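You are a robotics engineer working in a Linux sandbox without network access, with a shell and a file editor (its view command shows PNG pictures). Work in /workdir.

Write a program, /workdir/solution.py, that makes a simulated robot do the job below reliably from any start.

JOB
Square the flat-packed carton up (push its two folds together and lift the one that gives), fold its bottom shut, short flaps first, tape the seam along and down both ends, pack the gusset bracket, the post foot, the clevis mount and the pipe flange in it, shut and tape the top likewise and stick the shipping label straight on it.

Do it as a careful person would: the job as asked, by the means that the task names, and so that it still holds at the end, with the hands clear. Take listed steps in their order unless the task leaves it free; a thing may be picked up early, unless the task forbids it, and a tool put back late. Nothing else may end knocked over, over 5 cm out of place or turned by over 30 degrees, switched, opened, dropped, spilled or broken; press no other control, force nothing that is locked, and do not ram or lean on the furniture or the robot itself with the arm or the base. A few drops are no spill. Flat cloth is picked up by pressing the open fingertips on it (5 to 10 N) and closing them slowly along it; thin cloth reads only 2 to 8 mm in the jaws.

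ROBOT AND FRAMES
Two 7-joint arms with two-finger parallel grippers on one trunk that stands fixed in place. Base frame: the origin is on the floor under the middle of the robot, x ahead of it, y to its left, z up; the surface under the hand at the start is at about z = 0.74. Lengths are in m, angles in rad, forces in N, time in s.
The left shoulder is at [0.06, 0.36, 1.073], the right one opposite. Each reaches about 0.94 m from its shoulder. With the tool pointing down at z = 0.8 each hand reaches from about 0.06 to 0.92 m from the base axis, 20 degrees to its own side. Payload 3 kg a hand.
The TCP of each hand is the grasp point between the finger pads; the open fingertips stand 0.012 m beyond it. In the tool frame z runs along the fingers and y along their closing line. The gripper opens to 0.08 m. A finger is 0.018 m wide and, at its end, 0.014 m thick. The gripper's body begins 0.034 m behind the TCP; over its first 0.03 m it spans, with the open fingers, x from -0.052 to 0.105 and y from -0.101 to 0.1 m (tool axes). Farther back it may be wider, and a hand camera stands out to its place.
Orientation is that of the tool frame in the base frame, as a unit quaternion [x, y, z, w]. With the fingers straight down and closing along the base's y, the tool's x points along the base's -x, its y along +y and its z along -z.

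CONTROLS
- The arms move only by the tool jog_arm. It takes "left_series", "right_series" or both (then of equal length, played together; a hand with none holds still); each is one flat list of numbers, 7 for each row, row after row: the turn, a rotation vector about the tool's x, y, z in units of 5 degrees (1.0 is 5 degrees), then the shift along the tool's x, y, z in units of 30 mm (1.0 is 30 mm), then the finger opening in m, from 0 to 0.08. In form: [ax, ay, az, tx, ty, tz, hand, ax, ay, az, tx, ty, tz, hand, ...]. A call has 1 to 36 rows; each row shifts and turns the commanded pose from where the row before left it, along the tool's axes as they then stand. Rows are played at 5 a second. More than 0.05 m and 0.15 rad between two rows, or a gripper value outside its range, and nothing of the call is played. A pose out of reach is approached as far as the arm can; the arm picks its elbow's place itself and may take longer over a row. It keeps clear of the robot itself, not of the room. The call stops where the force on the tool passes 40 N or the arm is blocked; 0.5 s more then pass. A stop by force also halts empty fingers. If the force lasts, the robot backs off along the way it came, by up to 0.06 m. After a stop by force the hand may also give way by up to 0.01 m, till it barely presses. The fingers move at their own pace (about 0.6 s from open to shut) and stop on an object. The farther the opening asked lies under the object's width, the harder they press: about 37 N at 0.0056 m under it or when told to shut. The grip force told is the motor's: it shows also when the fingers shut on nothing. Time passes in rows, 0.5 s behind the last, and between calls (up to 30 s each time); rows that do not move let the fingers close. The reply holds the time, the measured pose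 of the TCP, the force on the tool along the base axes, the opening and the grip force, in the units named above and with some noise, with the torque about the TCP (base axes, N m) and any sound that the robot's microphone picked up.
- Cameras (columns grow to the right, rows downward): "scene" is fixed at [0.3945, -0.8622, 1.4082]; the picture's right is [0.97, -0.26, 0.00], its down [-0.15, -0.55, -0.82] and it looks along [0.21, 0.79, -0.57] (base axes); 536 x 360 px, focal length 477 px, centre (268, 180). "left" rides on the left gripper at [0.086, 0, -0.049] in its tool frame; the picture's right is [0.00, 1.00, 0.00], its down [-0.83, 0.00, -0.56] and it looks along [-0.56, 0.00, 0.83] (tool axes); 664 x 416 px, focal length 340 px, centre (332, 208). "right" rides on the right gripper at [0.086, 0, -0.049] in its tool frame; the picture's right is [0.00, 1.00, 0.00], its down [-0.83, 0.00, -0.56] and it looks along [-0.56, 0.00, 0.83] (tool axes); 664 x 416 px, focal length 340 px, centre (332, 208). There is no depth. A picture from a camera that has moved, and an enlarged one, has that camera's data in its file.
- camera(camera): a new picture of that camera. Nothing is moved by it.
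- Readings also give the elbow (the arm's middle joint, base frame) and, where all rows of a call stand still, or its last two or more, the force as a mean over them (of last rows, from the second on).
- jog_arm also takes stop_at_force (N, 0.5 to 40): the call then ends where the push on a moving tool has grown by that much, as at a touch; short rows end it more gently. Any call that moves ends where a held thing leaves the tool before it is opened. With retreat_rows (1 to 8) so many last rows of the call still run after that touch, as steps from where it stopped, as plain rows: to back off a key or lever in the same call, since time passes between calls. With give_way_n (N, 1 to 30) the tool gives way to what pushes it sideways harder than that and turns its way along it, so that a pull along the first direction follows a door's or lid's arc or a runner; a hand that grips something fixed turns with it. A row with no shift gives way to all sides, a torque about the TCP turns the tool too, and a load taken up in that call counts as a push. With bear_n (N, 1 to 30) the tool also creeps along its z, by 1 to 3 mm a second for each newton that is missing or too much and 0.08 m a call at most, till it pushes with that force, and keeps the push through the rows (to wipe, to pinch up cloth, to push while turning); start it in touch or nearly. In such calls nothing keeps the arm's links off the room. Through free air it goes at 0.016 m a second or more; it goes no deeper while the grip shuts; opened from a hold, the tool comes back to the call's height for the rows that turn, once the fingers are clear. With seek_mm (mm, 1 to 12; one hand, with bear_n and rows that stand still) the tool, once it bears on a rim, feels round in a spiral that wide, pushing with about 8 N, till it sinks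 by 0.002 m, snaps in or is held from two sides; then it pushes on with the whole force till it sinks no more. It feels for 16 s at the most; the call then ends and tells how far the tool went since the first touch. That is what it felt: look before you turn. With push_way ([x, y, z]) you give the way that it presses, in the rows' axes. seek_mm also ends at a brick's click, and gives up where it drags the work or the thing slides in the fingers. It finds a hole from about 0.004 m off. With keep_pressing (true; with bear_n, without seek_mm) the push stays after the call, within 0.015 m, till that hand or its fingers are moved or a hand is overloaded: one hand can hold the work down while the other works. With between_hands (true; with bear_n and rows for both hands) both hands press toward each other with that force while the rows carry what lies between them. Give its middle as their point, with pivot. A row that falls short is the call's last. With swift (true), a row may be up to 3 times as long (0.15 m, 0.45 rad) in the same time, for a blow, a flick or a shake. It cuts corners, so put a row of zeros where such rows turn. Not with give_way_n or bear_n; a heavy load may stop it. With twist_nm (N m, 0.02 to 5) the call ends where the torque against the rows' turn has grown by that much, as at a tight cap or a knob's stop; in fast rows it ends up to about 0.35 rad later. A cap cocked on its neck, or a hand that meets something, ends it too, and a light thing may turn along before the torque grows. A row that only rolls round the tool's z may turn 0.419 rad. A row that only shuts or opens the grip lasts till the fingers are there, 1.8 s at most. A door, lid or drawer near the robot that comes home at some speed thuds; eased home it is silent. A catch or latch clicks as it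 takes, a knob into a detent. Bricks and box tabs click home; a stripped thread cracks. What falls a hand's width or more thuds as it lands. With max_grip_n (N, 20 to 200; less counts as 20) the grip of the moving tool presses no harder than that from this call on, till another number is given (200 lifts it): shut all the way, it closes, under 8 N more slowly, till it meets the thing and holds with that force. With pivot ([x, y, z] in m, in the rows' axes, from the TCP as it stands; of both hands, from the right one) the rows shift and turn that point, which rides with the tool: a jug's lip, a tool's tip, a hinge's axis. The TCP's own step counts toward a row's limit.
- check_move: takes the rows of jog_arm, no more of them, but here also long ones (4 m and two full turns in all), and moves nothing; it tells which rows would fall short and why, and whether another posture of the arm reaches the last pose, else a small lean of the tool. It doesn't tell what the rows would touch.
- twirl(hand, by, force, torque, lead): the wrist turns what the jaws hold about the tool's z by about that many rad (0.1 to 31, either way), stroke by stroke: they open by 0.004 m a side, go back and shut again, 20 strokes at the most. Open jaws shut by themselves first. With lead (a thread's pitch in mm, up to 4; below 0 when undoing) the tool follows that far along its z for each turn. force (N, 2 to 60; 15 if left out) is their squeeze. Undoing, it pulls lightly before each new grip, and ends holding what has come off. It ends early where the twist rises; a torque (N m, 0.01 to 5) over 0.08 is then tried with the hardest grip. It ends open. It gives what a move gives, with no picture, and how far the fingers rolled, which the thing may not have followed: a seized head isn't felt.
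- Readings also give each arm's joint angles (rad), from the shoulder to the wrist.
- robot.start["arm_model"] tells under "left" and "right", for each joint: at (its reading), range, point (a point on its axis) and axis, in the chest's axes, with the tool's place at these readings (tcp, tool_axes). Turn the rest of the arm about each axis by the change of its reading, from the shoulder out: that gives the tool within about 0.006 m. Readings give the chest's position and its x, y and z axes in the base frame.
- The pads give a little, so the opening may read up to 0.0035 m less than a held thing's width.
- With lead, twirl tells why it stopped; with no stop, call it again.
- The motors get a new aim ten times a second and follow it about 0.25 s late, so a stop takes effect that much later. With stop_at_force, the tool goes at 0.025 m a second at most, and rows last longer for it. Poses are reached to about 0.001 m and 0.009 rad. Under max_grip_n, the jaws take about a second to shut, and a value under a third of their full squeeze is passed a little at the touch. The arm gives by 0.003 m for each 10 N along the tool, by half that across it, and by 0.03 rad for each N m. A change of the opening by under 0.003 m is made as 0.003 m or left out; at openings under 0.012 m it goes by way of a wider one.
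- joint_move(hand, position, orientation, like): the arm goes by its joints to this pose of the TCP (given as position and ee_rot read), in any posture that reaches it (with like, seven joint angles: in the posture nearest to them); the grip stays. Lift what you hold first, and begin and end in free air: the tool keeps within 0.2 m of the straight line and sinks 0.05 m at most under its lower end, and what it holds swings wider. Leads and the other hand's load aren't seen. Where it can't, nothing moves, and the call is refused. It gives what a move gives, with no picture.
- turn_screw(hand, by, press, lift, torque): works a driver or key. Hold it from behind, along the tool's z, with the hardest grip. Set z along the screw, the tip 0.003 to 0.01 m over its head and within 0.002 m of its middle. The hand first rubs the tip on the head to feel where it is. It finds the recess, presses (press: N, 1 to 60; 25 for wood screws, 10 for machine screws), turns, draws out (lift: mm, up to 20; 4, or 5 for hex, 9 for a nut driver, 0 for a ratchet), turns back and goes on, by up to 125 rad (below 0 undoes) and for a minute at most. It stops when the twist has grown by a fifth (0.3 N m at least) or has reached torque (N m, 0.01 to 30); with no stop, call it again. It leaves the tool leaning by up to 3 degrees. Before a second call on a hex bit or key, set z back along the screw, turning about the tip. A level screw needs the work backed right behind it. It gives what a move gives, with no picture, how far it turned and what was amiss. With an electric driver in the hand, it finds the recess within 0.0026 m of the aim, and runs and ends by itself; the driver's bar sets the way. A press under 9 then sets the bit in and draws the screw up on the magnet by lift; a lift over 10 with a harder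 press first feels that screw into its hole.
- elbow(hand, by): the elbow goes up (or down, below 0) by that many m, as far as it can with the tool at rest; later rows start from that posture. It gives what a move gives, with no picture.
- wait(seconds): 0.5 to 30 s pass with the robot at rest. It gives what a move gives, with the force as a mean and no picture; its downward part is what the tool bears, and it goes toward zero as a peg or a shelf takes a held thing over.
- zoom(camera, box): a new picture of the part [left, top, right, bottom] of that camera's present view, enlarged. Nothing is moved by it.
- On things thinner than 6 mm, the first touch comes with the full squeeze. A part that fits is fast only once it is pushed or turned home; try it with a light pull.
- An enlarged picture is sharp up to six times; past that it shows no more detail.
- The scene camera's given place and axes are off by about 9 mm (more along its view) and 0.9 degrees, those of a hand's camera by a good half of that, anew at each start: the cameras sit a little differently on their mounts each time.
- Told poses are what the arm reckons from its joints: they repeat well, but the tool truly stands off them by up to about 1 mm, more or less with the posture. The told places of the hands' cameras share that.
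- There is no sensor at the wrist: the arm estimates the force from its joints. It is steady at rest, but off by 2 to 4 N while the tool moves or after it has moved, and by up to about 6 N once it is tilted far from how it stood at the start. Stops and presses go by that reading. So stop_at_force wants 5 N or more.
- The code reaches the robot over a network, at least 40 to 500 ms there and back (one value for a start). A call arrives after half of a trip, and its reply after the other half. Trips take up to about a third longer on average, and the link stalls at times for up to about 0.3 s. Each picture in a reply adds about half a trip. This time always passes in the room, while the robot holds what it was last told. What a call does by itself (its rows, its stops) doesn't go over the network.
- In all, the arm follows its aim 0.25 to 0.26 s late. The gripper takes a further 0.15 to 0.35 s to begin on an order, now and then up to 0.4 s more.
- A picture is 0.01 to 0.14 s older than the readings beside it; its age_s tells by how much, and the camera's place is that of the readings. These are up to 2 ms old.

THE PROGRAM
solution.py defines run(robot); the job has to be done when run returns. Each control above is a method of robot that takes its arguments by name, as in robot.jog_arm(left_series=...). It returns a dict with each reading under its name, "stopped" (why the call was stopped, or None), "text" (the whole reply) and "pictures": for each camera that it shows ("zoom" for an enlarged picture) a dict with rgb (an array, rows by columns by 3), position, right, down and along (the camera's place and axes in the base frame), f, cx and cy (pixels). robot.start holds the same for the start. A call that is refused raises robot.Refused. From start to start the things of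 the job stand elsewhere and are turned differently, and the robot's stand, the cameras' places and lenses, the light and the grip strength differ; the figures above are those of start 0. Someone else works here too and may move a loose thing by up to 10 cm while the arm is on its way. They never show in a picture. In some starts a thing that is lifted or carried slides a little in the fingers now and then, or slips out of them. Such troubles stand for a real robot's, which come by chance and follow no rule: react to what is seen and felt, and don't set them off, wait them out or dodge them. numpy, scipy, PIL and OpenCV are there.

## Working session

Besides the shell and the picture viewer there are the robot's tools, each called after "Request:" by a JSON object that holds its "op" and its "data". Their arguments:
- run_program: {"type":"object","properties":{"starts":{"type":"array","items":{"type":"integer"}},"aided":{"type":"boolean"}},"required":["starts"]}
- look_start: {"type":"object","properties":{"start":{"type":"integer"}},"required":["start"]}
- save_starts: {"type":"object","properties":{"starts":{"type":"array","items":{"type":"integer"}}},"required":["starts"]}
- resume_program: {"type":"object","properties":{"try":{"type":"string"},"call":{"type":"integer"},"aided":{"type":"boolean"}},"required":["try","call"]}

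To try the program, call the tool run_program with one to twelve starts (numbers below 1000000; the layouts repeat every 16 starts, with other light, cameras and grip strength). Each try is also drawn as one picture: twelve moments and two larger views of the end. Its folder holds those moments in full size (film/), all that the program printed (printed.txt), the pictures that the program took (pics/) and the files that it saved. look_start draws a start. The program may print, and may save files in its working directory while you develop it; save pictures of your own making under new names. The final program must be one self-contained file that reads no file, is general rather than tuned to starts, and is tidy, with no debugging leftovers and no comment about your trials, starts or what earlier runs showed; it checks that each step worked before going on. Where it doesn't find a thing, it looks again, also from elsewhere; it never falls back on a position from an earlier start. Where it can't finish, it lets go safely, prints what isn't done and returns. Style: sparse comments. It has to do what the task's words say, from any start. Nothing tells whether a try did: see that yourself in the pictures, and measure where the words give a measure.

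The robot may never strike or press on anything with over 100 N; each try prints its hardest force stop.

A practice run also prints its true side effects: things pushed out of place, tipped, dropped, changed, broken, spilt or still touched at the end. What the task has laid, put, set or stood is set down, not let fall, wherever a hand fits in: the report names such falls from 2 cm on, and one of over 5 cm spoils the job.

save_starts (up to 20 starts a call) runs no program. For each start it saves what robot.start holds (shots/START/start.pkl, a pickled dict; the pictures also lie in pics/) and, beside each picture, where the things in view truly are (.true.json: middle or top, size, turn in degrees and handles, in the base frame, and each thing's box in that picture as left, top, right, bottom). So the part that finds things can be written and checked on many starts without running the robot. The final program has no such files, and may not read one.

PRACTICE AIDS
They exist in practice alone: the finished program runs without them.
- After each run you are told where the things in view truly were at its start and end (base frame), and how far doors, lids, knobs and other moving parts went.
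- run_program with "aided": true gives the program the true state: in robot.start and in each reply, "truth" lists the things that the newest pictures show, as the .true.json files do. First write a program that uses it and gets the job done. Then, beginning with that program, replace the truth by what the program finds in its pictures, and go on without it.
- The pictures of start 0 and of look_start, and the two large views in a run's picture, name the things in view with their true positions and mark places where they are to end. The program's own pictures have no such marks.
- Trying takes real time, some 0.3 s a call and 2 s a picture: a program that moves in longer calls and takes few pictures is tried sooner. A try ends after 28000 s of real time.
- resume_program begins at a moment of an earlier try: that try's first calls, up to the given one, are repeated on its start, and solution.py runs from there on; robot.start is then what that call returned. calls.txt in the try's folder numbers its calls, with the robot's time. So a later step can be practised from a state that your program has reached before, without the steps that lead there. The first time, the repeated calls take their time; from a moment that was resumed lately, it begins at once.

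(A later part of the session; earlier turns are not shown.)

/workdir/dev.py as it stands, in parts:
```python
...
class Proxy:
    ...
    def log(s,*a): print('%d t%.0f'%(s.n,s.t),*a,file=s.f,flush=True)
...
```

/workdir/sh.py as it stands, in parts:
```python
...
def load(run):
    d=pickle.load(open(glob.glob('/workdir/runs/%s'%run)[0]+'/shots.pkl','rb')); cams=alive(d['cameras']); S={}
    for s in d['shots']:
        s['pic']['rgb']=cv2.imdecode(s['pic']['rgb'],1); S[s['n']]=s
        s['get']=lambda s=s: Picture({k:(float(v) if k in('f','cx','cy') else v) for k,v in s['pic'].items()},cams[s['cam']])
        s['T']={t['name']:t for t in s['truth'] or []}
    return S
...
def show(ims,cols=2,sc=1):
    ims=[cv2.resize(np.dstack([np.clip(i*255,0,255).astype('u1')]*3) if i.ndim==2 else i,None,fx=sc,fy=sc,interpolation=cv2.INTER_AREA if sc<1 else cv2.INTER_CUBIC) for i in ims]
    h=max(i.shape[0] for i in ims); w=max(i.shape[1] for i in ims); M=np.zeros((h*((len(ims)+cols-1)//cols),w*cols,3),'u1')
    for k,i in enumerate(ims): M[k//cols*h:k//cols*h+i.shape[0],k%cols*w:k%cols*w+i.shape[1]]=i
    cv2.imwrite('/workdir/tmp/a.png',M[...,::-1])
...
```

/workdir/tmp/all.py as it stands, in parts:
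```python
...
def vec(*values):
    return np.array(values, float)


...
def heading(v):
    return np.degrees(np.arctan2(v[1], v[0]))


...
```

Request:
{"op": "run_program", "data": {"starts": [2,10,14,5,9,8,12,0], "aided": true}}

```text
start 2: the program ran to its end; ended at 772 s after 498 calls; force stops 0; side effects: none; picture: runs/053_start2/film.png
truly, at the start (base frame, m): flat-packed carton middle [0.728, -0.143, 0.742], turned -98.0 degrees; gusset bracket middle [0.659, 0.039, 0.759], turned -94.0 degrees; flat-packed carton inside top [0.684, -0.137, 0.818], turned -98.0 degrees; post foot middle [0.636, 0.136, 0.759], turned -84.0 degrees; clevis mount middle [0.77, 0.068, 0.759], turned 177.0 degrees; pipe flange middle [0.744, 0.152, 0.758], turned -90.0 degrees; shipping label middle [0.881, 0.11, 0.815], turned -74.0 degrees; flat-packed carton back bottom flap middle [0.618, -0.279, 0.751], turned to 0.0 degrees (shut 90.0, open 0.0); flat-packed carton right bottom flap middle [0.617, -0.309, 0.744], turned to -0.0 degrees (shut 90.0, open 0.0); flat-packed carton front bottom flap middle [0.64, -0.13, 0.742], turned to 0.0 degrees (shut 90.0, open 0.0); flat-packed carton left bottom flap middle [0.648, -0.101, 0.748], turned to 0.0 degrees (shut 90.0, open 0.0); flat-packed carton back wall middle [0.706, -0.292, 0.751], turned to 178.0 degrees (shut 90.0, open 0.0); flat-packed carton left wall middle [0.732, -0.113, 0.748], turned to 2.0 degrees (shut 90.0, open 0.0); small crate middle [0.81, 0.38, 0.777], turned 1.0 degrees; flat-packed carton back top flap middle [0.794, -0.304, 0.751], turned to 0.0 degrees (shut 90.0, open 0.0); flat-packed carton front top flap middle [0.816, -0.156, 0.742], turned to 0.0 degrees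 (shut 90.0, open 0.0)
truly, at the end (base frame, m): flat-packed carton middle [0.595, -0.226, 0.866], turned -27.0 degrees; gusset bracket middle [0.661, 0.225, 0.759], turned 0.0 degrees; post foot middle [0.633, 0.133, 0.759], turned -44.0 degrees; clevis mount middle [0.77, 0.074, 0.759], turned -136.0 degrees; pipe flange middle [0.744, 0.152, 0.758], turned -90.0 degrees; shipping label middle [0.881, 0.11, 0.815], turned -74.0 degrees; flat-packed carton back bottom flap middle [0.657, -0.116, 0.943], turned to 47.1 degrees (shut 90.0, open 0.0); flat-packed carton left bottom flap middle [0.57, -0.129, 0.914], turned to 88.5 degrees (shut 90.0, open 0.0); flat-packed carton left wall middle [0.537, -0.11, 0.866], turned to 87.6 degrees (shut 90.0, open 0.0); flat-packed carton back wall middle [0.669, -0.091, 0.866], turned to 92.4 degrees (shut 90.0, open 0.0); flat-packed carton front bottom flap middle [0.607, -0.201, 0.944], turned to 45.6 degrees (shut 90.0, open 0.0); flat-packed carton right bottom flap middle [0.694, -0.188, 0.914], turned to 88.6 degrees (shut 90.0, open 0.0); flat-packed carton right wall middle [0.728, -0.207, 0.866], turned to 87.6 degrees (shut 90.0, open 0.0); flat-packed carton left top flap middle [0.536, -0.11, 0.782], turned to -0.8 degrees (shut 90.0, open 0.0); flat-packed carton back top flap middle [0.669, -0.092, 0.778], turned to 0.4 degrees (shut 90.0, open 0.0); red tape gun middle [0.813, -0.535, 0.769], turned -6.0 degrees
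truly, parts that move: flat-packed carton back bottom flap turns from 90 (shut) to 0 (open) degrees: 0 at the start, -104.8 to 90 on the way, 47.1 at the end; flat-packed carton right bottom flap turns from 90 (shut) to 0 (open) degrees: -0 at the start, -9.5 to 121.9 on the way, 88.6 at the end; flat-packed carton front bottom flap turns from 90 (shut) to 0 (open) degrees: 0 at the start, -108.8 to 90 on the way, 45.6 at the end; flat-packed carton left bottom flap turns from 90 (shut) to 0 (open) degrees: 0 at the start, -9.7 to 118.3 on the way, 88.5 at the end; flat-packed carton back wall turns from 90 (shut) to 0 (open) degrees: 178 at the start, 45 to 178 on the way, 92.4 at the end; flat-packed carton left wall turns from 90 (shut) to 0 (open) degrees: 2 at the start, 2 to 135 on the way, 87.6 at the end; flat-packed carton back top flap turns from 90 (shut) to 0 (open) degrees: 0 at the start, -0.5 to 1.4 on the way, 0.4 at the end; flat-packed carton front top flap turns from 90 (shut) to 0 (open) degrees: 0 at the start, 0 to 3.1 on the way, 1.8 at the end
Interrupted: the roller does not meet the wall
Trying again: the long flaps are not held shut
Interrupted: the roller does not meet the wall
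Trying again: the long flaps are not held shut
Interrupted: out of reach, approached as far as the arm can: row 1 (row 1: the arm is stretched; short by 0.036 m and 0.14 rad)
Stopped the long flaps are not held shut

start 10: the program ran to its end; ended at 948 s after 477 calls; force stops 0; side effects: none; picture: runs/053_start10/film.png
truly, at the start (base frame, m): flat-packed carton middle [0.64, -0.175, 0.742], turned -90.0 degrees; gusset bracket middle [0.517, 0.029, 0.759], turned -105.0 degrees; flat-packed carton inside top [0.595, -0.175, 0.818], turned -90.0 degrees; post foot middle [0.511, 0.21, 0.759], turned -106.0 degrees; clevis mount middle [0.642, 0.018, 0.759], turned -134.0 degrees; pipe flange middle [0.655, 0.166, 0.758], turned 30.0 degrees; shipping label middle [0.75, 0.06, 0.815], turned -90.0 degrees; flat-packed carton back wall middle [0.64, -0.325, 0.751], turned to 178.0 degrees (shut 90.0, open 0.0); flat-packed carton back bottom flap middle [0.551, -0.325, 0.751], turned to 0.0 degrees (shut 90.0, open 0.0); flat-packed carton back top flap middle [0.729, -0.325, 0.751], turned to 0.0 degrees (shut 90.0, open 0.0); flat-packed carton front bottom flap middle [0.551, -0.175, 0.742], turned to 0.0 degrees (shut 90.0, open 0.0); flat-packed carton left wall middle [0.64, -0.145, 0.748], turned to 2.0 degrees (shut 90.0, open 0.0); flat-packed carton left bottom flap middle [0.555, -0.145, 0.748], turned to 0.0 degrees (shut 90.0, open 0.0); small crate middle [0.71, 0.33, 0.777], turned 1.0 degrees; flat-packed carton front top flap middle [0.729, -0.175, 0.742], turned to 0.0 degrees (shut 90.0, open 0.0); red tape gun middle [0.664, -0.573, 0.769], turned 5.0 degrees
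truly, at the end (base frame, m): flat-packed carton middle [0.559, -0.248, 0.792], turned 151.0 degrees; shipping label middle [0.606, -0.147, 0.845], turned -119.0 degrees; flat-packed carton right top flap middle [0.534, -0.145, 0.839], turned to 89.7 degrees (shut 90.0, open 0.0); flat-packed carton back top flap middle [0.609, -0.144, 0.843], turned to 90.0 degrees (shut 90.0, open 0.0); flat-packed carton right wall middle [0.5, -0.128, 0.792], turned to 87.4 degrees (shut 90.0, open 0.0); flat-packed carton back wall middle [0.627, -0.11, 0.792], turned to 92.6 degrees (shut 90.0, open 0.0); red tape gun middle [0.668, -0.577, 0.769], turned 5.0 degrees; flat-packed carton front top flap middle [0.578, -0.214, 0.843], turned to 90.0 degrees (shut 90.0, open 0.0); flat-packed carton left top flap middle [0.653, -0.213, 0.839], turned to 89.7 degrees (shut 90.0, open 0.0); flat-packed carton left wall middle [0.687, -0.23, 0.792], turned to 87.4 degrees (shut 90.0, open 0.0); label feeder middle [0.776, 0.06, 0.777], turned -90.0 degrees
truly, parts that move: flat-packed carton back wall turns from 90 (shut) to 0 (open) degrees: 178 at the start, 45 to 178 on the way, 92.6 at the end; flat-packed carton back bottom flap turns from 90 (shut) to 0 (open) degrees: 0 at the start, -106.6 to 90.3 on the way, 90 at the end; flat-packed carton back top flap turns from 90 (shut) to 0 (open) degrees: 0 at the start, -134.3 to 90.1 on the way, 90 at the end; flat-packed carton front bottom flap turns from 90 (shut) to 0 (open) degrees: 0 at the start, -109 to 90.3 on the way, 90 at the end; flat-packed carton left wall turns from 90 (shut) to 0 (open) degrees: 2 at the start, 2 to 135 on the way, 87.4 at the end; flat-packed carton left bottom flap turns from 90 (shut) to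 0 (open) degrees: 0 at the start, -9.9 to 119.4 on the way, 89.7 at the end; flat-packed carton front top flap turns from 90 (shut) to 0 (open) degrees: 0 at the start, -134.5 to 90.1 on the way, 90 at the end; flat-packed carton left top flap turns from 90 (shut) to 0 (open) degrees: 0 at the start, -134.9 to 120.3 on the way, 89.7 at the end

start 14: the program ran to its end; ended at 764 s after 379 calls; force stops 0; side effects: none; picture: runs/053_start14/film.png
truly, at the start (base frame, m): flat-packed carton middle [0.54, -0.125, 0.742], turned -90.0 degrees; gusset bracket middle [0.389, 0.055, 0.759], turned 108.0 degrees; flat-packed carton inside top [0.495, -0.125, 0.818], turned -90.0 degrees; post foot middle [0.435, 0.19, 0.759], turned -96.0 degrees; clevis mount middle [0.52, 0.044, 0.759], turned -106.0 degrees; pipe flange middle [0.547, 0.165, 0.758], turned 87.0 degrees; shipping label middle [0.65, 0.11, 0.815], turned -90.0 degrees; flat-packed carton back wall middle [0.54, -0.275, 0.751], turned to 178.0 degrees (shut 90.0, open 0.0); flat-packed carton right wall middle [0.54, -0.305, 0.744], turned to 2.0 degrees (shut 90.0, open 0.0); flat-packed carton back bottom flap middle [0.451, -0.275, 0.751], turned to 0.0 degrees (shut 90.0, open 0.0); flat-packed carton back top flap middle [0.629, -0.275, 0.751], turned to 0.0 degrees (shut 90.0, open 0.0); label feeder middle [0.676, 0.11, 0.777], turned -90.0 degrees; flat-packed carton right bottom flap middle [0.455, -0.305, 0.744], turned to -0.0 degrees (shut 90.0, open 0.0); flat-packed carton left wall middle [0.54, -0.095, 0.748], turned to 2.0 degrees (shut 90.0, open 0.0); flat-packed carton front bottom flap middle [0.451, -0.125, 0.742], turned to 0.0 degrees (shut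 90.0, open 0.0); flat-packed carton front top flap middle [0.629, -0.125, 0.742], turned to 0.0 degrees (shut 90.0, open 0.0)
truly, at the end (base frame, m): flat-packed carton middle [0.607, -0.238, 0.866], turned -23.0 degrees; gusset bracket middle [0.398, 0.075, 0.759], turned 1.0 degrees; shipping label middle [0.65, 0.11, 0.815], turned -90.0 degrees; flat-packed carton back bottom flap middle [0.656, -0.121, 0.944], turned to 45.1 degrees (shut 90.0, open 0.0); flat-packed carton left bottom flap middle [0.574, -0.139, 0.915], turned to 87.1 degrees (shut 90.0, open 0.0); flat-packed carton left wall middle [0.539, -0.125, 0.866], turned to 90.6 degrees (shut 90.0, open 0.0); flat-packed carton front bottom flap middle [0.615, -0.219, 0.95], turned to 32.0 degrees (shut 90.0, open 0.0); flat-packed carton back wall middle [0.667, -0.096, 0.866], turned to 89.4 degrees (shut 90.0, open 0.0); flat-packed carton right bottom flap middle [0.7, -0.195, 0.916], turned to 85.8 degrees (shut 90.0, open 0.0); red tape gun middle [0.575, -0.529, 0.769], turned 7.0 degrees; flat-packed carton left top flap middle [0.538, -0.124, 0.782], turned to -0.9 degrees (shut 90.0, open 0.0); label feeder middle [0.676, 0.11, 0.777], turned -90.0 degrees; flat-packed carton right wall middle [0.735, -0.209, 0.866], turned to 90.6 degrees (shut 90.0, open 0.0); flat-packed carton back top flap middle [0.666, -0.096, 0.778], turned to 0.1 degrees (shut 90.0, open 0.0)
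truly, parts that move: flat-packed carton back wall turns from 90 (shut) to 0 (open) degrees: 178 at the start, 45 to 178 on the way, 89.4 at the end; flat-packed carton right wall turns from 90 (shut) to 0 (open) degrees: 2 at the start, 2 to 135 on the way, 90.6 at the end; flat-packed carton back bottom flap turns from 90 (shut) to 0 (open) degrees: 0 at the start, -106.4 to 90.4 on the way, 45.1 at the end; flat-packed carton back top flap turns from 90 (shut) to 0 (open) degrees: 0 at the start, -1.6 to 1.8 on the way, 0.1 at the end; flat-packed carton right bottom flap turns from 90 (shut) to 0 (open) degrees: -0 at the start, -9.9 to 123 on the way, 85.8 at the end; flat-packed carton left wall turns from 90 (shut) to 0 (open) degrees: 2 at the start, 2 to 135 on the way, 90.6 at the end; flat-packed carton front bottom flap turns from 90 (shut) to 0 (open) degrees: 0 at the start, -108.8 to 90.3 on the way, 32 at the end; flat-packed carton front top flap turns from 90 (shut) to 0 (open) degrees: 0 at the start, -0.1 to 3.7 on the way, 3.3 at the end
Trying again: the long flaps are not held shut
Trying again: the long flaps are not held shut
Interrupted: the roller does not meet the wall
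Stopped the long flaps are not held shut

start 5: the program ran to its end; ended at 1037 s after 529 calls; force stops 0; side effects: none; picture: runs/053_start5/film.png
truly, at the start (base frame, m): flat-packed carton middle [0.608, -0.165, 0.742], turned -91.0 degrees; gusset bracket middle [0.487, 0.012, 0.759], turned 154.0 degrees; flat-packed carton inside top [0.563, -0.164, 0.818], turned -91.0 degrees; post foot middle [0.556, 0.195, 0.759], turned -58.0 degrees; clevis mount middle [0.679, 0.214, 0.759], turned -8.0 degrees; pipe flange middle [0.575, 0.102, 0.758], turned -161.0 degrees; shipping label middle [0.7, 0.11, 0.815], turned -90.0 degrees; flat-packed carton left wall middle [0.608, -0.134, 0.748], turned to 2.0 degrees (shut 90.0, open 0.0); flat-packed carton left top flap middle [0.693, -0.135, 0.748], turned to 0.0 degrees (shut 90.0, open 0.0); flat-packed carton front top flap middle [0.697, -0.166, 0.742], turned to 0.0 degrees (shut 90.0, open 0.0); small crate middle [0.66, 0.38, 0.777], turned 1.0 degrees; flat-packed carton left bottom flap middle [0.523, -0.134, 0.748], turned to 0.0 degrees (shut 90.0, open 0.0); flat-packed carton back wall middle [0.606, -0.314, 0.751], turned to 178.0 degrees (shut 90.0, open 0.0); flat-packed carton front bottom flap middle [0.519, -0.164, 0.742], turned to 0.0 degrees (shut 90.0, open 0.0); flat-packed carton back top flap middle [0.695, -0.315, 0.751], turned to 0.0 degrees (shut 90.0, open 0.0); label feeder middle [0.726, 0.11, 0.777], turned -90.0 degrees
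truly, at the end (base frame, m): flat-packed carton middle [0.545, -0.248, 0.792], turned 150.0 degrees; shipping label middle [0.594, -0.147, 0.845], turned -121.0 degrees; flat-packed carton right top flap middle [0.522, -0.144, 0.839], turned to 89.8 degrees (shut 90.0, open 0.0); flat-packed carton back top flap middle [0.598, -0.145, 0.843], turned to 90.1 degrees (shut 90.0, open 0.0); red tape gun middle [0.616, -0.523, 0.769], turned 5.0 degrees; flat-packed carton right wall middle [0.489, -0.126, 0.792], turned to 87.4 degrees (shut 90.0, open 0.0); flat-packed carton back wall middle [0.617, -0.112, 0.792], turned to 92.6 degrees (shut 90.0, open 0.0); flat-packed carton front top flap middle [0.564, -0.215, 0.843], turned to 90.1 degrees (shut 90.0, open 0.0); flat-packed carton left top flap middle [0.64, -0.216, 0.839], turned to 89.8 degrees (shut 90.0, open 0.0); label feeder middle [0.726, 0.11, 0.777], turned -90.0 degrees; flat-packed carton left wall middle [0.673, -0.234, 0.792], turned to 87.4 degrees (shut 90.0, open 0.0)
truly, parts that move: flat-packed carton left wall turns from 90 (shut) to 0 (open) degrees: 2 at the start, 2 to 135 on the way, 87.4 at the end; flat-packed carton left top flap turns from 90 (shut) to 0 (open) degrees: 0 at the start, -138 to 120.3 on the way, 89.8 at the end; flat-packed carton front top flap turns from 90 (shut) to 0 (open) degrees: 0 at the start, -132.6 to 90.2 on the way, 90.1 at the end; flat-packed carton left bottom flap turns from 90 (shut) to 0 (open) degrees: 0 at the start, -9.6 to 120.3 on the way, 89.7 at the end; flat-packed carton back wall turns from 90 (shut) to 0 (open) degrees: 178 at the start, 45 to 178 on the way, 92.6 at the end; flat-packed carton front bottom flap turns from 90 (shut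) to 0 (open) degrees: 0 at the start, -110 to 90.1 on the way, 90 at the end; flat-packed carton back top flap turns from 90 (shut) to 0 (open) degrees: 0 at the start, -134.9 to 90.2 on the way, 90.1 at the end; flat-packed carton back bottom flap turns from 90 (shut) to 0 (open) degrees: 0 at the start, -105.5 to 90.1 on the way, 90 at the end
Trying again: stopped in row 2 (left hand): the arm was blocked; the commanded pose is now the measured one

start 9: the program ran to its end; ended at 637 s after 356 calls; force stops 0; side effects: none; picture: runs/053_start9/film.png
truly, at the start (base frame, m): flat-packed carton middle [0.634, -0.175, 0.742], turned -89.0 degrees; gusset bracket middle [0.526, 0.013, 0.759], turned -77.0 degrees; flat-packed carton inside top [0.59, -0.176, 0.818], turned -89.0 degrees; post foot middle [0.535, 0.144, 0.759], turned -133.0 degrees; clevis mount middle [0.638, 0.041, 0.759], turned -62.0 degrees; pipe flange middle [0.647, 0.166, 0.758], turned 52.0 degrees; shipping label middle [0.77, 0.074, 0.815], turned -108.0 degrees; flat-packed carton back wall middle [0.637, -0.325, 0.751], turned to 178.0 degrees (shut 90.0, open 0.0); flat-packed carton left wall middle [0.633, -0.145, 0.748], turned to 2.0 degrees (shut 90.0, open 0.0); flat-packed carton back bottom flap middle [0.549, -0.326, 0.751], turned to 0.0 degrees (shut 90.0, open 0.0); flat-packed carton back top flap middle [0.726, -0.323, 0.751], turned to 0.0 degrees (shut 90.0, open 0.0); flat-packed carton right wall middle [0.638, -0.355, 0.744], turned to 2.0 degrees (shut 90.0, open 0.0); flat-packed carton front bottom flap middle [0.545, -0.177, 0.742], turned to 0.0 degrees (shut 90.0, open 0.0); flat-packed carton front top flap middle [0.723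, -0.173, 0.742], turned to 0.0 degrees (shut 90.0, open 0.0); flat-packed carton left bottom flap middle [0.549, -0.146, 0.748], turned to 0.0 degrees (shut 90.0, open 0.0); flat-packed carton left top flap middle [0.718, -0.143, 0.748], turned to 0.0 degrees (shut 90.0, open 0.0)
truly, at the end (base frame, m): flat-packed carton middle [0.565, -0.25, 0.866], turned -27.0 degrees; gusset bracket middle [0.517, 0.044, 0.759], turned -90.0 degrees; post foot middle [0.535, 0.144, 0.759], turned -133.0 degrees; pipe flange middle [0.647, 0.166, 0.758], turned 52.0 degrees; shipping label middle [0.77, 0.074, 0.815], turned -108.0 degrees; flat-packed carton back bottom flap middle [0.628, -0.141, 0.943], turned to 46.7 degrees (shut 90.0, open 0.0); flat-packed carton left bottom flap middle [0.541, -0.153, 0.914], turned to 88.5 degrees (shut 90.0, open 0.0); flat-packed carton left wall middle [0.508, -0.135, 0.866], turned to 87.6 degrees (shut 90.0, open 0.0); flat-packed carton back wall middle [0.64, -0.116, 0.866], turned to 92.4 degrees (shut 90.0, open 0.0); flat-packed carton front bottom flap middle [0.578, -0.226, 0.944], turned to 46.0 degrees (shut 90.0, open 0.0); flat-packed carton right bottom flap middle [0.665, -0.213, 0.914], turned to 88.6 degrees (shut 90.0, open 0.0); flat-packed carton right wall middle [0.698, -0.231, 0.866], turned to 87.6 degrees (shut 90.0, open 0.0); flat-packed carton left top flap middle [0.507, -0.134, 0.782], turned to -1.0 degrees (shut 90.0, open 0.0); flat-packed carton back top flap middle [0.64, -0.116, 0.778], turned to -0.1 degrees (shut 90.0, open 0.0); red tape gun middle [0.766, -0.597, 0.769], turned -6.0 degrees
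truly, parts that move: flat-packed carton back wall turns from 90 (shut) to 0 (open) degrees: 178 at the start, 45 to 178 on the way, 92.4 at the end; flat-packed carton left wall turns from 90 (shut) to 0 (open) degrees: 2 at the start, 2 to 135 on the way, 87.6 at the end; flat-packed carton back bottom flap turns from 90 (shut) to 0 (open) degrees: 0 at the start, -106.3 to 90.3 on the way, 46.7 at the end; flat-packed carton back top flap turns from 90 (shut) to 0 (open) degrees: 0 at the start, -1.1 to 1.7 on the way, -0.1 at the end; flat-packed carton right wall turns from 90 (shut) to 0 (open) degrees: 2 at the start, 2 to 135 on the way, 87.6 at the end; flat-packed carton front bottom flap turns from 90 (shut) to 0 (open) degrees: 0 at the start, -108.4 to 90.3 on the way, 46 at the end; flat-packed carton front top flap turns from 90 (shut) to 0 (open) degrees: 0 at the start, -0.1 to 4.1 on the way, 3.1 at the end; flat-packed carton left bottom flap turns from 90 (shut) to 0 (open) degrees: 0 at the start, -9.7 to 119.8 on the way, 88.5 at the end
Trying again: the clevis mount is not where it was
Interrupted: the roller does not meet the wall
Trying again: the long flaps are not held shut
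Interrupted: the roller does not meet the wall
Trying again: the long flaps are not held shut
Interrupted: the roller does not meet the wall
Stopped the long flaps are not held shut

start 8: the program ran to its end; ended at 517 s after 284 calls; force stops 0; side effects: none; picture: runs/053_start8/film.png
truly, at the start (base frame, m): flat-packed carton middle [0.679, -0.186, 0.742], turned -74.0 degrees; gusset bracket middle [0.573, 0.014, 0.759], turned -21.0 degrees; flat-packed carton inside top [0.636, -0.198, 0.818], turned -74.0 degrees; post foot middle [0.592, 0.158, 0.759], turned 40.0 degrees; clevis mount middle [0.666, -0.028, 0.759], turned -165.0 degrees; pipe flange middle [0.695, 0.098, 0.758], turned 47.0 degrees; shipping label middle [0.843, 0.016, 0.815], turned -68.0 degrees; flat-packed carton back bottom flap middle [0.634, -0.355, 0.751], turned to 0.0 degrees (shut 90.0, open 0.0); flat-packed carton front bottom flap middle [0.593, -0.21, 0.742], turned to 0.0 degrees (shut 90.0, open 0.0); flat-packed carton back wall middle [0.72, -0.331, 0.751], turned to 178.0 degrees (shut 90.0, open 0.0); flat-packed carton left bottom flap middle [0.589, -0.18, 0.748], turned to 0.0 degrees (shut 90.0, open 0.0); flat-packed carton left wall middle [0.671, -0.157, 0.748], turned to 2.0 degrees (shut 90.0, open 0.0); small crate middle [0.76, 0.33, 0.777], turned 1.0 degrees; flat-packed carton back top flap middle [0.805, -0.306, 0.751], turned to 0.0 degrees (shut 90.0, open 0.0); flat-packed carton front top flap middle [0.765, -0.162, 0.742], turned to 0.0 degrees (shut 90.0, open 0.0); red tape gun middle [0.694, -0.546, 0.769], turned 23.0 degrees
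truly, at the end (base frame, m): flat-packed carton middle [0.521, -0.177, 0.866], turned -70.0 degrees; gusset bracket middle [0.543, 0.057, 0.759], turned -90.0 degrees; flat-packed carton inside top [0.594, -0.151, 0.911], turned -70.0 degrees; post foot middle [0.592, 0.158, 0.759], turned 40.0 degrees; clevis mount middle [0.763, 0.135, 0.759], turned -45.0 degrees; pipe flange middle [0.695, 0.098, 0.758], turned 47.0 degrees; shipping label middle [0.843, 0.016, 0.815], turned -68.0 degrees; flat-packed carton left bottom flap middle [0.57, -0.089, 0.915], turned to 88.0 degrees (shut 90.0, open 0.0); flat-packed carton back bottom flap middle [0.641, -0.139, 0.943], turned to 46.4 degrees (shut 90.0, open 0.0); flat-packed carton left wall middle [0.558, -0.053, 0.866], turned to 88.3 degrees (shut 90.0, open 0.0); flat-packed carton front bottom flap middle [0.547, -0.168, 0.944], turned to 45.8 degrees (shut 90.0, open 0.0); flat-packed carton back wall middle [0.667, -0.129, 0.866], turned to 91.7 degrees (shut 90.0, open 0.0); flat-packed carton right bottom flap middle [0.618, -0.218, 0.915], turned to 88.1 degrees (shut 90.0, open 0.0); flat-packed carton right wall middle [0.63, -0.254, 0.866], turned to 88.3 degrees (shut 90.0, open 0.0); flat-packed carton left top flap middle [0.558, -0.052, 0.782], turned to -1.0 degrees (shut 90.0, open 0.0); red tape gun middle [0.705, -0.543, 0.769], turned 23.0 degrees
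truly, parts that move: flat-packed carton back bottom flap turns from 90 (shut) to 0 (open) degrees: 0 at the start, -105.6 to 90 on the way, 46.4 at the end; flat-packed carton front bottom flap turns from 90 (shut) to 0 (open) degrees: 0 at the start, -107.5 to 90.2 on the way, 45.8 at the end; flat-packed carton back wall turns from 90 (shut) to 0 (open) degrees: 178 at the start, 45 to 178 on the way, 91.7 at the end; flat-packed carton left bottom flap turns from 90 (shut) to 0 (open) degrees: 0 at the start, -9.7 to 117.5 on the way, 88 at the end; flat-packed carton left wall turns from 90 (shut) to 0 (open) degrees: 2 at the start, 2 to 135 on the way, 88.3 at the end; flat-packed carton back top flap turns from 90 (shut) to 0 (open) degrees: 0 at the start, -0.2 to 2.6 on the way, 0.3 at the end; flat-packed carton front top flap turns from 90 (shut) to 0 (open) degrees: 0 at the start, -0.1 to 2 on the way, 1.9 at the end; flat-packed carton left top flap turns from 90 (shut) to 0 (open) degrees: 0 at the start, -1.2 to 0 on the way, -1 at the end
Interrupted: the roller does not meet the wall
Trying again: the carton is not clearly seen
Interrupted: the carton is not where it was
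Trying again: the carton is not clearly seen
Interrupted: the carton is not where it was
Stopped the long flaps are not held shut

start 12: the program ran to its end; ended at 678 s after 357 calls; force stops 0; side effects: none; picture: runs/053_start12/film.png
truly, at the start (base frame, m): flat-packed carton middle [0.49, -0.084, 0.742], turned -78.0 degrees; gusset bracket middle [0.54, 0.106, 0.759], turned -42.0 degrees; flat-packed carton inside top [0.446, -0.093, 0.818], turned -78.0 degrees; post foot middle [0.427, 0.19, 0.759], turned 157.0 degrees; clevis mount middle [0.383, 0.286, 0.759], turned -78.0 degrees; pipe flange middle [0.569, 0.214, 0.758], turned -164.0 degrees; shipping label middle [0.671, 0.179, 0.815], turned -112.0 degrees; flat-packed carton left top flap middle [0.567, -0.037, 0.748], turned to 0.0 degrees (shut 90.0, open 0.0); flat-packed carton front top flap middle [0.577, -0.066, 0.742], turned to 0.0 degrees (shut 90.0, open 0.0); flat-packed carton back top flap middle [0.607, -0.213, 0.751], turned to 0.0 degrees (shut 90.0, open 0.0); flat-packed carton left wall middle [0.484, -0.054, 0.748], turned to 2.0 degrees (shut 90.0, open 0.0); flat-packed carton back wall middle [0.52, -0.23, 0.751], turned to 178.0 degrees (shut 90.0, open 0.0); small crate middle [0.61, 0.43, 0.777], turned 1.0 degrees; flat-packed carton right wall middle [0.526, -0.26, 0.744], turned to 2.0 degrees (shut 90.0, open 0.0); flat-packed carton left bottom flap middle [0.401, -0.071, 0.748], turned to 0.0 degrees (shut 90.0, open 0.0); flat-packed carton front bottom flap middle [0.403, -0.101, 0.742], turned to 0.0 degrees (shut 90.0, open 0.0)
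truly, at the end (base frame, m): flat-packed carton middle [0.534, -0.205, 0.792], turned 151.0 degrees; gusset bracket middle [0.594, -0.191, 0.766], turned -117.0 degrees; flat-packed carton inside top [0.571, -0.138, 0.748], turned 151.0 degrees; post foot middle [0.545, -0.078, 0.766], turned 150.0 degrees; clevis mount middle [0.523, 0.052, 0.759], turned -102.0 degrees; pipe flange middle [0.569, 0.214, 0.758], turned -164.0 degrees; shipping label middle [0.671, 0.179, 0.815], turned -112.0 degrees; label feeder middle [0.695, 0.169, 0.777], turned -112.0 degrees; flat-packed carton back top flap middle [0.619, -0.036, 0.857], turned to -68.9 degrees (shut 90.0, open 0.0); flat-packed carton front top flap middle [0.517, -0.236, 0.858], turned to -67.2 degrees (shut 90.0, open 0.0); red tape gun middle [0.563, -0.442, 0.769], turned 16.0 degrees; flat-packed carton left top flap middle [0.694, -0.203, 0.851], turned to -71.6 degrees (shut 90.0, open 0.0); small crate middle [0.61, 0.43, 0.777], turned 1.0 degrees; flat-packed carton right top flap middle [0.442, -0.07, 0.854], turned to -67.0 degrees (shut 90.0, open 0.0); flat-packed carton back wall middle [0.602, -0.067, 0.792], turned to 92.6 degrees (shut 90.0, open 0.0); flat-packed carton left wall middle [0.662, -0.187, 0.792], turned to 87.4 degrees (shut 90.0, open 0.0)
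truly, parts that move: flat-packed carton left top flap turns from 90 (shut) to 0 (open) degrees: 0 at the start, -139.2 to 0 on the way, -71.6 at the end; flat-packed carton front top flap turns from 90 (shut) to 0 (open) degrees: 0 at the start, -132.3 to 2.2 on the way, -67.2 at the end; flat-packed carton back top flap turns from 90 (shut) to 0 (open) degrees: 0 at the start, -135.4 to 3.9 on the way, -68.9 at the end; flat-packed carton left wall turns from 90 (shut) to 0 (open) degrees: 2 at the start, 2 to 135 on the way, 87.4 at the end; flat-packed carton back wall turns from 90 (shut) to 0 (open) degrees: 178 at the start, 45 to 178 on the way, 92.6 at the end; flat-packed carton right wall turns from 90 (shut) to 0 (open) degrees: 2 at the start, 2 to 135 on the way, 87.4 at the end; flat-packed carton left bottom flap turns from 90 (shut) to 0 (open) degrees: 0 at the start, -9.9 to 119 on the way, 89.7 at the end; flat-packed carton front bottom flap turns from 90 (shut) to 0 (open) degrees: 0 at the start, -108.2 to 90.2 on the way, 90 at the end
Trying again: stopped in row 11 (left hand): the held thing left the tool; the commanded pose is now the measured one
Trying again: there is no room to grip the clevis mount
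Trying again: there is no room to grip the clevis mount
Trying again: there is no room to grip the clevis mount
Stopped there is no room to grip the clevis mount

start 0: the program ran to its end; ended at 953 s after 493 calls; force stops 0; side effects: none; picture: runs/053_start0/film.png
truly, at the start (base frame, m): flat-packed carton middle [0.654, -0.143, 0.742], turned -102.0 degrees; gusset bracket middle [0.476, -0.092, 0.759], turned 95.0 degrees; flat-packed carton inside top [0.611, -0.134, 0.818], turned -102.0 degrees; post foot middle [0.454, 0.173, 0.759], turned -78.0 degrees; clevis mount middle [0.464, 0.054, 0.759], turned 125.0 degrees; pipe flange middle [0.566, 0.156, 0.758], turned 127.0 degrees; shipping label middle [0.7, 0.06, 0.815], turned -90.0 degrees; flat-packed carton back wall middle [0.623, -0.29, 0.751], turned to 178.0 degrees (shut 90.0, open 0.0); flat-packed carton right wall middle [0.617, -0.319, 0.744], turned to 2.0 degrees (shut 90.0, open 0.0); flat-packed carton back top flap middle [0.71, -0.308, 0.751], turned to 0.0 degrees (shut 90.0, open 0.0); flat-packed carton back bottom flap middle [0.536, -0.271, 0.751], turned to 0.0 degrees (shut 90.0, open 0.0); flat-packed carton right top flap middle [0.7, -0.337, 0.744], turned to -0.0 degrees (shut 90.0, open 0.0); flat-packed carton right bottom flap middle [0.534, -0.302, 0.744], turned to -0.0 degrees (shut 90.0, open 0.0); small crate middle [0.66, 0.33, 0.777], turned 1.0 degrees; flat-packed carton left wall middle [0.66, -0.114, 0.748], turned to 2.0 degrees (shut 90.0, open 0.0); flat-packed carton front top flap middle [0.741, -0.162, 0.742], turned to 0.0 degrees (shut 90.0, open 0.0)
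truly, at the end (base frame, m): flat-packed carton middle [0.546, -0.248, 0.792], turned 150.0 degrees; shipping label middle [0.597, -0.15, 0.845], turned -120.0 degrees; flat-packed carton right top flap middle [0.522, -0.145, 0.839], turned to 89.8 degrees (shut 90.0, open 0.0); flat-packed carton back top flap middle [0.597, -0.145, 0.843], turned to 90.1 degrees (shut 90.0, open 0.0); flat-packed carton right wall middle [0.488, -0.127, 0.792], turned to 87.4 degrees (shut 90.0, open 0.0); red tape gun middle [0.618, -0.575, 0.769], turned 5.0 degrees; flat-packed carton back wall middle [0.616, -0.112, 0.792], turned to 92.6 degrees (shut 90.0, open 0.0); flat-packed carton front top flap middle [0.565, -0.215, 0.843], turned to 90.1 degrees (shut 90.0, open 0.0); flat-packed carton left top flap middle [0.64, -0.215, 0.839], turned to 89.8 degrees (shut 90.0, open 0.0); label feeder middle [0.727, 0.063, 0.777], turned -92.0 degrees; flat-packed carton left wall middle [0.674, -0.233, 0.792], turned to 87.4 degrees (shut 90.0, open 0.0)
truly, parts that move: flat-packed carton back wall turns from 90 (shut) to 0 (open) degrees: 178 at the start, 45 to 178 on the way, 92.6 at the end; flat-packed carton right wall turns from 90 (shut) to 0 (open) degrees: 2 at the start, 2 to 135 on the way, 87.4 at the end; flat-packed carton back top flap turns from 90 (shut) to 0 (open) degrees: 0 at the start, -134.2 to 90.2 on the way, 90.1 at the end; flat-packed carton back bottom flap turns from 90 (shut) to 0 (open) degrees: 0 at the start, -105.4 to 90.2 on the way, 90 at the end; flat-packed carton right top flap turns from 90 (shut) to 0 (open) degrees: -0 at the start, -130.8 to 119.3 on the way, 89.8 at the end; flat-packed carton right bottom flap turns from 90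 (shut) to 0 (open) degrees: -0 at the start, -9.8 to 121.5 on the way, 89.7 at the end; flat-packed carton left wall turns from 90 (shut) to 0 (open) degrees: 2 at the start, 2 to 135 on the way, 87.4 at the end; flat-packed carton front top flap turns from 90 (shut) to 0 (open) degrees: 0 at the start, -133.4 to 90.2 on the way, 90.1 at the end
```

```bash
cd /workdir; cat > lg.sh <<'EOF'
#!/bin/bash
# lg.sh run [regex] : troubles and ends of a batch
for d in /workdir/runs/$1*; do echo "== ${d##*/}"; grep -E "${2:-!!|STOPPED|DONE|Error|limit|reach|blocked|thud|  Q |  F |left the|slid }" $d/log.txt | cut -c1-${W:-170} | head -${N:-14}; grep -vE "^Stopped" $d/printed.txt | cut -c1-120 | head -5; done
EOF
chmod +x lg.sh; ./lg.sh 053
```

```text
== 053_start0
106 t184   F unfold 1023 [-12  12   5] [12 -8  1]
492 t951 DONE
== 053_start10
241 t474   F quarter_turn 1325 [6 7 5] [ -8 -16   5]
242 t475   F quarter_turn 1327 [6 8 5] [ -8 -16   4]
261 t520   F quarter_turn 1327 [4 6 8] [ -8 -15   5]
476 t946 DONE
== 053_start12
24 t44   Q take_part left [ 2.86 -0.25 -2.48  2.57 -0.34 -0.04 -3.2 ]
37 t64   > stopped in row 4 (left hand): the arm was blocked (forearm on something outside)
327 t631   > heard: thud
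327 t631   > stopped in row 11 (left hand): the held thing left the tool
327 t631 !! pack_part stopped in row 11 (left hand): the held thing left the tool; the commanded pose is now the measured one
335 t642 !! park there is no room to grip the clevis mount
335 t642 !! pack_part there is no room to grip the clevis mount
342 t654 !! park there is no room to grip the clevis mount
342 t654 !! pack_part there is no room to grip the clevis mount
349 t665 !! park there is no room to grip the clevis mount
349 t665 !! pack_part there is no room to grip the clevis mount
356 t676 !! park there is no room to grip the clevis mount
356 t676 !! pack_part there is no room to grip the clevis mount
357 t678 STOPPED there is no room to grip the clevis mount
Trying again: stopped in row 11 (left hand): the held thing left the tool; the commanded pose is now the measured one
Trying again: there is no room to grip the clevis mount
Trying again: there is no room to grip the clevis mount
Trying again: there is no room to grip the clevis mount
== 053_start14
228 t433   Q run_tape right [ 0.84 -0.52 -0.17  3.03  2.63  0.97 -0.79]
229 t434   Q run_tape right [ 0.83 -0.5  -0.18  3.02  2.62  0.98 -0.78]
230 t436   Q run_tape right [ 0.82 -0.5  -0.19  3.02  2.6   0.99 -0.78]
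231 t438   Q run_tape right [ 0.8  -0.34 -0.21  3.02  2.59  1.15 -0.83]
233 t442   Q run_tape right [ 0.83 -0.51 -0.26  2.99  2.53  0.96 -0.46]
294 t580   Q run_tape right [ 0.83 -0.47 -0.18  3.    2.64  0.98 -0.8 ]
295 t581   Q run_tape right [ 0.83 -0.46 -0.19  2.99  2.62  1.   -0.79]
296 t584   Q run_tape right [ 0.81 -0.3  -0.21  3.    2.62  1.15 -0.84]
358 t724   Q run_tape right [ 0.83 -0.46 -0.2   2.98  2.61  0.99 -0.83]
359 t725   Q run_tape right [ 0.82 -0.45 -0.21  2.98  2.6   1.   -0.83]
359 t725   F run_tape 1253 [ 2 -3  7] [-14   8   6]
360 t727   F run_tape 1253 [ 3 -2  7] [-15   7   5]
363 t730 !! run_tape the roller does not meet the wall
370 t750 !! shut_and_tape the roller does not meet the wall
Trying again: the long flaps are not held shut
Trying again: the long flaps are not held shut
Interrupted: the roller does not meet the wall
== 053_start2
230 t392   > right hand out of reach: row 9 (row 9: the arm is stretched; short by 0.021 m and 0.105 rad)
231 t393   > right hand out of reach: row 1 (row 1: the arm is stretched; short by 0.018 m and 0.087 rad)
232 t394   > right hand out of reach: row 1 (row 1: the arm is stretched; short by 0.017 m and 0.087 rad)
233 t395   > right hand out of reach: row 1 (row 1: the arm is stretched; short by 0.015 m and 0.07 rad)
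234 t397   > right hand out of reach: row 1 (row 1: the arm is stretched; short by 0.014 m and 0.07 rad)
235 t397   > right hand out of reach: row 1 (row 1: the arm is stretched; short by 0.015 m and 0.07 rad)
236 t399   > right hand out of reach: row 1 (row 1: the arm is stretched; short by 0.028 m and 0.122 rad)
237 t400   > right hand out of reach: row 1 (row 1: the arm is stretched; short by 0.021 m and 0.105 rad)
238 t400   > right hand out of reach: row 1 (row 1: the arm is stretched; short by 0.02 m and 0.087 rad)
239 t402   > right hand out of reach: row 1 (row 1: the arm is stretched; short by 0.019 m and 0.087 rad)
240 t403   > right hand out of reach: row 1 (row 1: the arm is stretched; short by 0.018 m and 0.087 rad)
241 t404   > right hand out of reach: row 1 (row 1: the arm is stretched; short by 0.018 m and 0.087 rad)
242 t405   > right hand out of reach: row 1 (row 1: the arm is stretched; short by 0.017 m and 0.07 rad)
243 t406   > right hand out of reach: row 1 (row 1: the arm is stretched; short by 0.015 m and 0.07 rad)
Interrupted: the roller does not meet the wall
Trying again: the long flaps are not held shut
Interrupted: the roller does not meet the wall
Trying again: the long flaps are not held shut
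Interrupted: out of reach, approached as far as the arm can: row 1 (row 1: the arm is stretched; short by 0.036 m and 0.
== 053_start5
121 t214   Q stand_up right [ 0.34 -0.81 -0.43  3.    1.37  0.45 -0.45]
354 t678   Q take_part left [ 2.02 -0.11 -1.61  2.76  0.13  0.08 -3.66]
356 t682   > stopped in row 2 (left hand): the arm was blocked
356 t682 !! take_part stopped in row 2 (left hand): the arm was blocked; the commanded pose is now the measured one
356 t682 !! pack_part stopped in row 2 (left hand): the arm was blocked; the commanded pose is now the measured one
358 t685   > stopped in row 3 (left hand): the arm was blocked (forearm on something outside)
367 t709   Q take_part left [ 2.   -0.11 -1.59  2.76  0.13  0.08 -3.66]
369 t712   Q take_part left [ 2.85 -0.4  -2.71  2.53 -1.47 -0.03 -2.35]
528 t1035 DONE
Trying again: stopped in row 2 (left hand): the arm was blocked; the commanded pose is now the measured one
== 053_start8
213 t372   F run_tape 1250 [-4  4 25] [ 3 -2 -4]
214 t378   F run_tape 1251 [-6  5 22] [ 8 -7  4]
215 t383   F run_tape 1252 [ 0  1 21] [ 2  0 -1]
216 t384   F run_tape 1253 [ 0  1 21] [-1 -1 -2]
217 t385   F run_tape 1253 [ 0  2 21] [-2  0 -2]
218 t386   F run_tape 1253 [ 0  2 21] [-3  0 -2]
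219 t387   F run_tape 1253 [ 2  0 21] [-5 -1 -2]
220 t388   F run_tape 1253 [ 3  1 21] [-6  1 -3]
220 t388 !! run_tape the roller does not meet the wall
227 t408 !! shut_and_tape the roller does not meet the wall
235 t418 !! look_at_box the carton is not clearly seen
251 t457 !! follow_box the carton is not where it was
251 t457 !! shut_and_tape the carton is not where it was
259 t465 !! look_at_box the carton is not clearly seen
Interrupted: the roller does not meet the wall
Trying again: the carton is not clearly seen
Interrupted: the carton is not where it was
Trying again: the carton is not clearly seen
Interrupted: the carton is not where it was
== 053_start9
27 t39 !! take_part the clevis mount is not where it was
27 t39 !! park the clevis mount is not where it was
120 t184   F unfold 1023 [-12  13   4] [  9 -12   0]
236 t403 !! run_tape the roller does not meet the wall
243 t420 !! shut_and_tape the roller does not meet the wall
288 t504 !! run_tape the roller does not meet the wall
295 t523 !! shut_and_tape the roller does not meet the wall
340 t606 !! run_tape the roller does not meet the wall
347 t625 !! shut_and_tape the roller does not meet the wall
355 t635 STOPPED the long flaps are not held shut
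Trying again: the clevis mount is not where it was
Interrupted: the roller does not meet the wall
Trying again: the long flaps are not held shut
Interrupted: the roller does not meet the wall
Trying again: the long flaps are not held shut
```

```bash
cd /workdir
for s in 10 0 9 8 14; do echo == $s; grep -E "follow_box 0|follow_box 2 .* 90 +90|  T |heard|run_tape|take_gun" runs/053_start$s/log.txt | grep -v " Q \| F run" | cut -c1-125 | awk '/heard/{printf " {%s}", substr($0,index($0,"heard")+7); next} /T run_tape/{next} {printf "\n%s",$0}' | head -15; echo; done
```

```text
== 10

185 t349 follow_box 0 [ 0.603  -0.1837] [-28  90  90  90  90  90] [0.63] | C[ 0.569 -0.252  0.866] y-27 t90 bB:90 bw:93 fB:90
186 t349 take_gun
199 t368 run_tape {rip}
202 t379   T press_on_wall [116  -1 -51] shift [0 0 0] F [ 6 -7 -4] [-2 -1 10] {rip} {rip}
205 t385   T press_on_top [94 -1  9] shift [2 0 0] F [ 2 -5  5] [ 1 -1  8] {rip, rip} {rip, rip, rip, rip} {rip}
211 t408   T press_on_wall [-115    0  -20] shift [2 0 0] F [-2 -5 -2] [ 1 -1 10] {rip, rip} {snap}
396 t777 follow_box 2 [ 0.5907 -0.1779] [-29  94  90  90  90  90] [0.86] | C[ 0.558 -0.247  0.792] y151 t90 bB:90 bt:90 bw:93
397 t777 take_gun
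410 t796 run_tape {rip}
413 t807   T press_on_wall [116   0 -49] shift [0 0 0] F [ 5 -6 -4] [-1  3 10] {rip, rip} {rip}
416 t814   T press_on_top [96  0  9] shift [2 0 0] F [ 3 -8  2] [-1  2 10] {rip, rip} {rip, rip, rip, rip} {rip}
422 t836   T press_on_wall [-116   -1  -20] shift [2 0 0] F [-6 -6 -2] [ 2 -1  8] {rip, rip, snap, rip} {snap}
== 0

201 t374 follow_box 0 [ 0.5905 -0.1828] [-28  89  90  90  90  90] [0.87] | C[ 0.552 -0.255  0.866] y-27 t90 bB:90 bw:93 fB:90
202 t374 take_gun
215 t391 run_tape {rip}
218 t402   T press_on_wall [115  -1 -51] shift [0 0 0] F [ 7  3 -7] [-2  2 11] {rip, rip} {rip}
221 t408   T press_on_top [95 -1  9] shift [1 0 0] F [1 3 3] [ 0  1 10] {rip, rip} {rip, rip, rip, rip} {rip}
227 t430   T press_on_wall [-116   -1  -20] shift [1 0 0] F [-6  3 -7] [4 0 9] {rip, rip} {snap}
412 t784 follow_box 2 [ 0.5807 -0.1782] [-30  93  90  90  90  90] [0.94] | C[ 0.545 -0.249  0.792] y150 t90 bB:90 bt:90 bw:93
413 t784 take_gun
426 t802 run_tape {rip}
429 t812   T press_on_wall [115  -1 -51] shift [0 0 0] F [ 6  2 -7] [-2  1  8] {rip, rip} {rip}
432 t818   T press_on_top [94  0  9] shift [1 0 0] F [0 1 1] [-4  2  8] {rip, rip} {rip, rip, rip, rip} {rip}
438 t840   T press_on_wall [-118   -1  -20] shift [1 0 0] F [-8  2 -5] [2 0 9] {rip, rip, snap, rip} {snap}
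== 9

215 t370 follow_box 0 [ 0.5986 -0.1789] [-27  91  90  90  90  90] [0.66] | C[ 0.565 -0.25   0.866] y-27 t90 bB:90 bw:93 fB:90
216 t370 take_gun
229 t388 run_tape
232 t398   T press_on_wall [110   0 -48] shift [0 0 0] F [-2 -1 -2] [-2  0 10]
233 t400   T press_on_wall [106   0 -48] shift [-4  0  0] F [-3  0 -2] [-2  0 10]
234 t401   T press_on_wall [101   0 -48] shift [-8  0  0] F [-4  0 -4] [-1  0 10]
235 t402   T press_on_wall [ 97   1 -49] shift [-13   0   0] F [-4 -1 -4] [-1  0 10]
236 t403   T press_on_wall [ 92   0 -48] shift [-17   0   0] F [-4 -1 -4] [-1  0 10]
236 t403 !! run_tape the roller does not meet the wall
267 t472 follow_box 0 [ 0.6001 -0.1814] [-28  89  90  90  90  90] [0.64] | C[ 0.564 -0.25   0.866] y-27 t90 bB:90 bw:93 fB:90
268 t472 take_gun
281 t490 run_tape
284 t500   T press_on_wall [109   0 -48] shift [0 0 0] F [-4  1 -3] [-3  0 11]
285 t501   T press_on_wall [103   0 -48] shift [-5  0  0] F [-4  1 -3] [-3  0 12]

== 8

185 t323 follow_box 0 [ 0.6155 -0.171 ] [-26  88  90  90  90  90] [0.84] | C[ 0.582 -0.243  0.866] y-25 t90 bB:90 bw:93 fB:90
186 t323 take_gun
199 t340 run_tape
202 t351   T press_on_wall [108  -1 -47] shift [0 0 0] F [-1  0 -2] [0 0 9]
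203 t352   T press_on_wall [104   0 -48] shift [-6  0  0] F [ 0  1 -4] [ 0 -1  9]
204 t353   T press_on_wall [102   0 -49] shift [-10   0   0] F [ 3 -1 -2] [-1 -1 10]
207 t359   T press_on_top [82  0  7] shift [-12   0   0] F [ 2 -1 -3] [-1 -1  9]
208 t360   T press_on_top [82  0  5] shift [-12   0  -2] F [ 1 -1 -2] [-1  0 10]
209 t361   T press_on_top [82  0  3] shift [-12   0  -5] F [ 0 -1 -1] [-1  0  9]
210 t362   T press_on_top [81  0  1] shift [-12   0  -7] F [ 0  0 -1] [-1  0 10]
216 t384   T press_on_wall [-126   -1  -26] shift [-12   0  -9] F [ 0 -1 -2] [ 0  1 21]
217 t385   T press_on_wall [-121   -1  -25] shift [-7  0 -9] F [-1 -1 -2] [ 0  1 21]
218 t386   T press_on_wall [-115   -2  -25] shift [-2  0 -9] F [-2 -1 -2] [-1  2 21]
219 t387   T press_on_wall [-110   -2  -26] shift [ 4  0 -9] F [-4 -3 -2] [ 2  1 21]

== 14

202 t375 follow_box 0 [ 0.5778 -0.1813] [-27  90  90  90  90  90] [0.63] | C[ 0.54  -0.253  0.866] y-26 t90 bB:90 bw:93 fB:90
203 t375 take_gun
216 t394 run_tape
219 t405   T press_on_wall [114   1 -50] shift [0 0 0] F [ 3 -3 -7] [-1  2  8]
222 t412   T press_on_top [92  1  8] shift [0 0 0] F [-3 -2 -2] [0 2 8]
223 t412   T press_on_top [93  1  7] shift [ 0  0 -2] F [-2 -2  1] [0 2 8]
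229 t434   T press_on_wall [-116    2  -22] shift [ 0  0 -2] F [-10  -2  -4] [0 0 8]
230 t436   T press_on_wall [-114    2  -22] shift [ 3  0 -2] F [-10  -1  -4] [2 0 7]
267 t517 follow_box 0 [ 0.5896 -0.1795] [-28  92  90  90  90  90] [0.53] | C[ 0.554 -0.254  0.866] y-27 t90 bB:90 bw:90 fB:90
268 t517 take_gun
281 t540 run_tape
284 t551   T press_on_wall [113   0 -50] shift [0 0 0] F [ 2 -3 -5] [-1  1 12]
287 t557   T press_on_top [94 -1  6] shift [-1  0  0] F [-4 -3 -6] [-1  1 12]
288 t558   T press_on_top [93  0  6] shift [-1  0 -3] F [-4 -4 -1] [ 0  1 11]
```

```bash
cd /workdir && cat > tmp/t.py <<'EOF'
exec(open('/workdir/sh.py').read())
ims=[]
for r in ('10','9','8','14'):
    B=load('053_start'+r); ks=[n for n,s in B.items() if s['where'][0] in('take_gun','shut_and_tape') and s['cam']=='right'][:3]
    for n in ks:
        s=B[n]; t=s['T'].get('red tape gun'); p,R,_=s['aim']['right']
        print(r,n,t and ((R.T@(vec(*t['centre'])-p)*1000).round(),t['yaw'],t.get('tilt'),round(heading(-R[:,0]),1),p.round(3)))
        ims.append(s['get']().rgb)
show(ims,3,.62)
EOF
python3 tmp/t.py
```

```text
10 193 (array([-61.,  19., 100.]), 5.0, 0, np.float64(4.7), array([ 0.605, -0.596,  0.869]))
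10 197 (array([-59.,  18.,   0.]), 6.0, 0, np.float64(5.0), array([ 0.607, -0.597,  0.769]))
10 199 (array([-59.,  18.,   0.]), 5.0, 0, np.float64(5.0), array([ 0.607, -0.597,  1.069]))
9 223 (array([-60.,  18., 100.]), -6.0, 0, np.float64(-5.8), array([ 0.695, -0.604,  0.869]))
9 227 (array([-57.,  18.,   0.]), -5.0, 0, np.float64(-5.7), array([ 0.698, -0.605,  0.769]))
9 229 (array([-44.,  18.,  36.]), -6.0, 38, np.float64(-5.7), array([ 0.698, -0.605,  1.069]))
8 193 (array([-60.,  18., 100.]), 23.0, 0, np.float64(21.9), array([ 0.645, -0.585,  0.869]))
8 197 (array([-58.,  18.,   0.]), 23.0, 0, np.float64(22.5), array([ 0.647, -0.585,  0.769]))
8 199 (array([-50.,  17.,  29.]), 22.0, 29, np.float64(22.5), array([ 0.647, -0.585,  1.069]))
14 210 (array([-59.,  17., 100.]), 5.0, 0, np.float64(4.7), array([ 0.507, -0.545,  0.869]))
14 214 (array([-57.,  16.,   0.]), 5.0, 0, np.float64(5.1), array([ 0.509, -0.545,  0.769]))
14 216 (array([-56.,  16.,   8.]), 5.0, 7, np.float64(5.1), array([ 0.509, -0.545,  1.069]))
```

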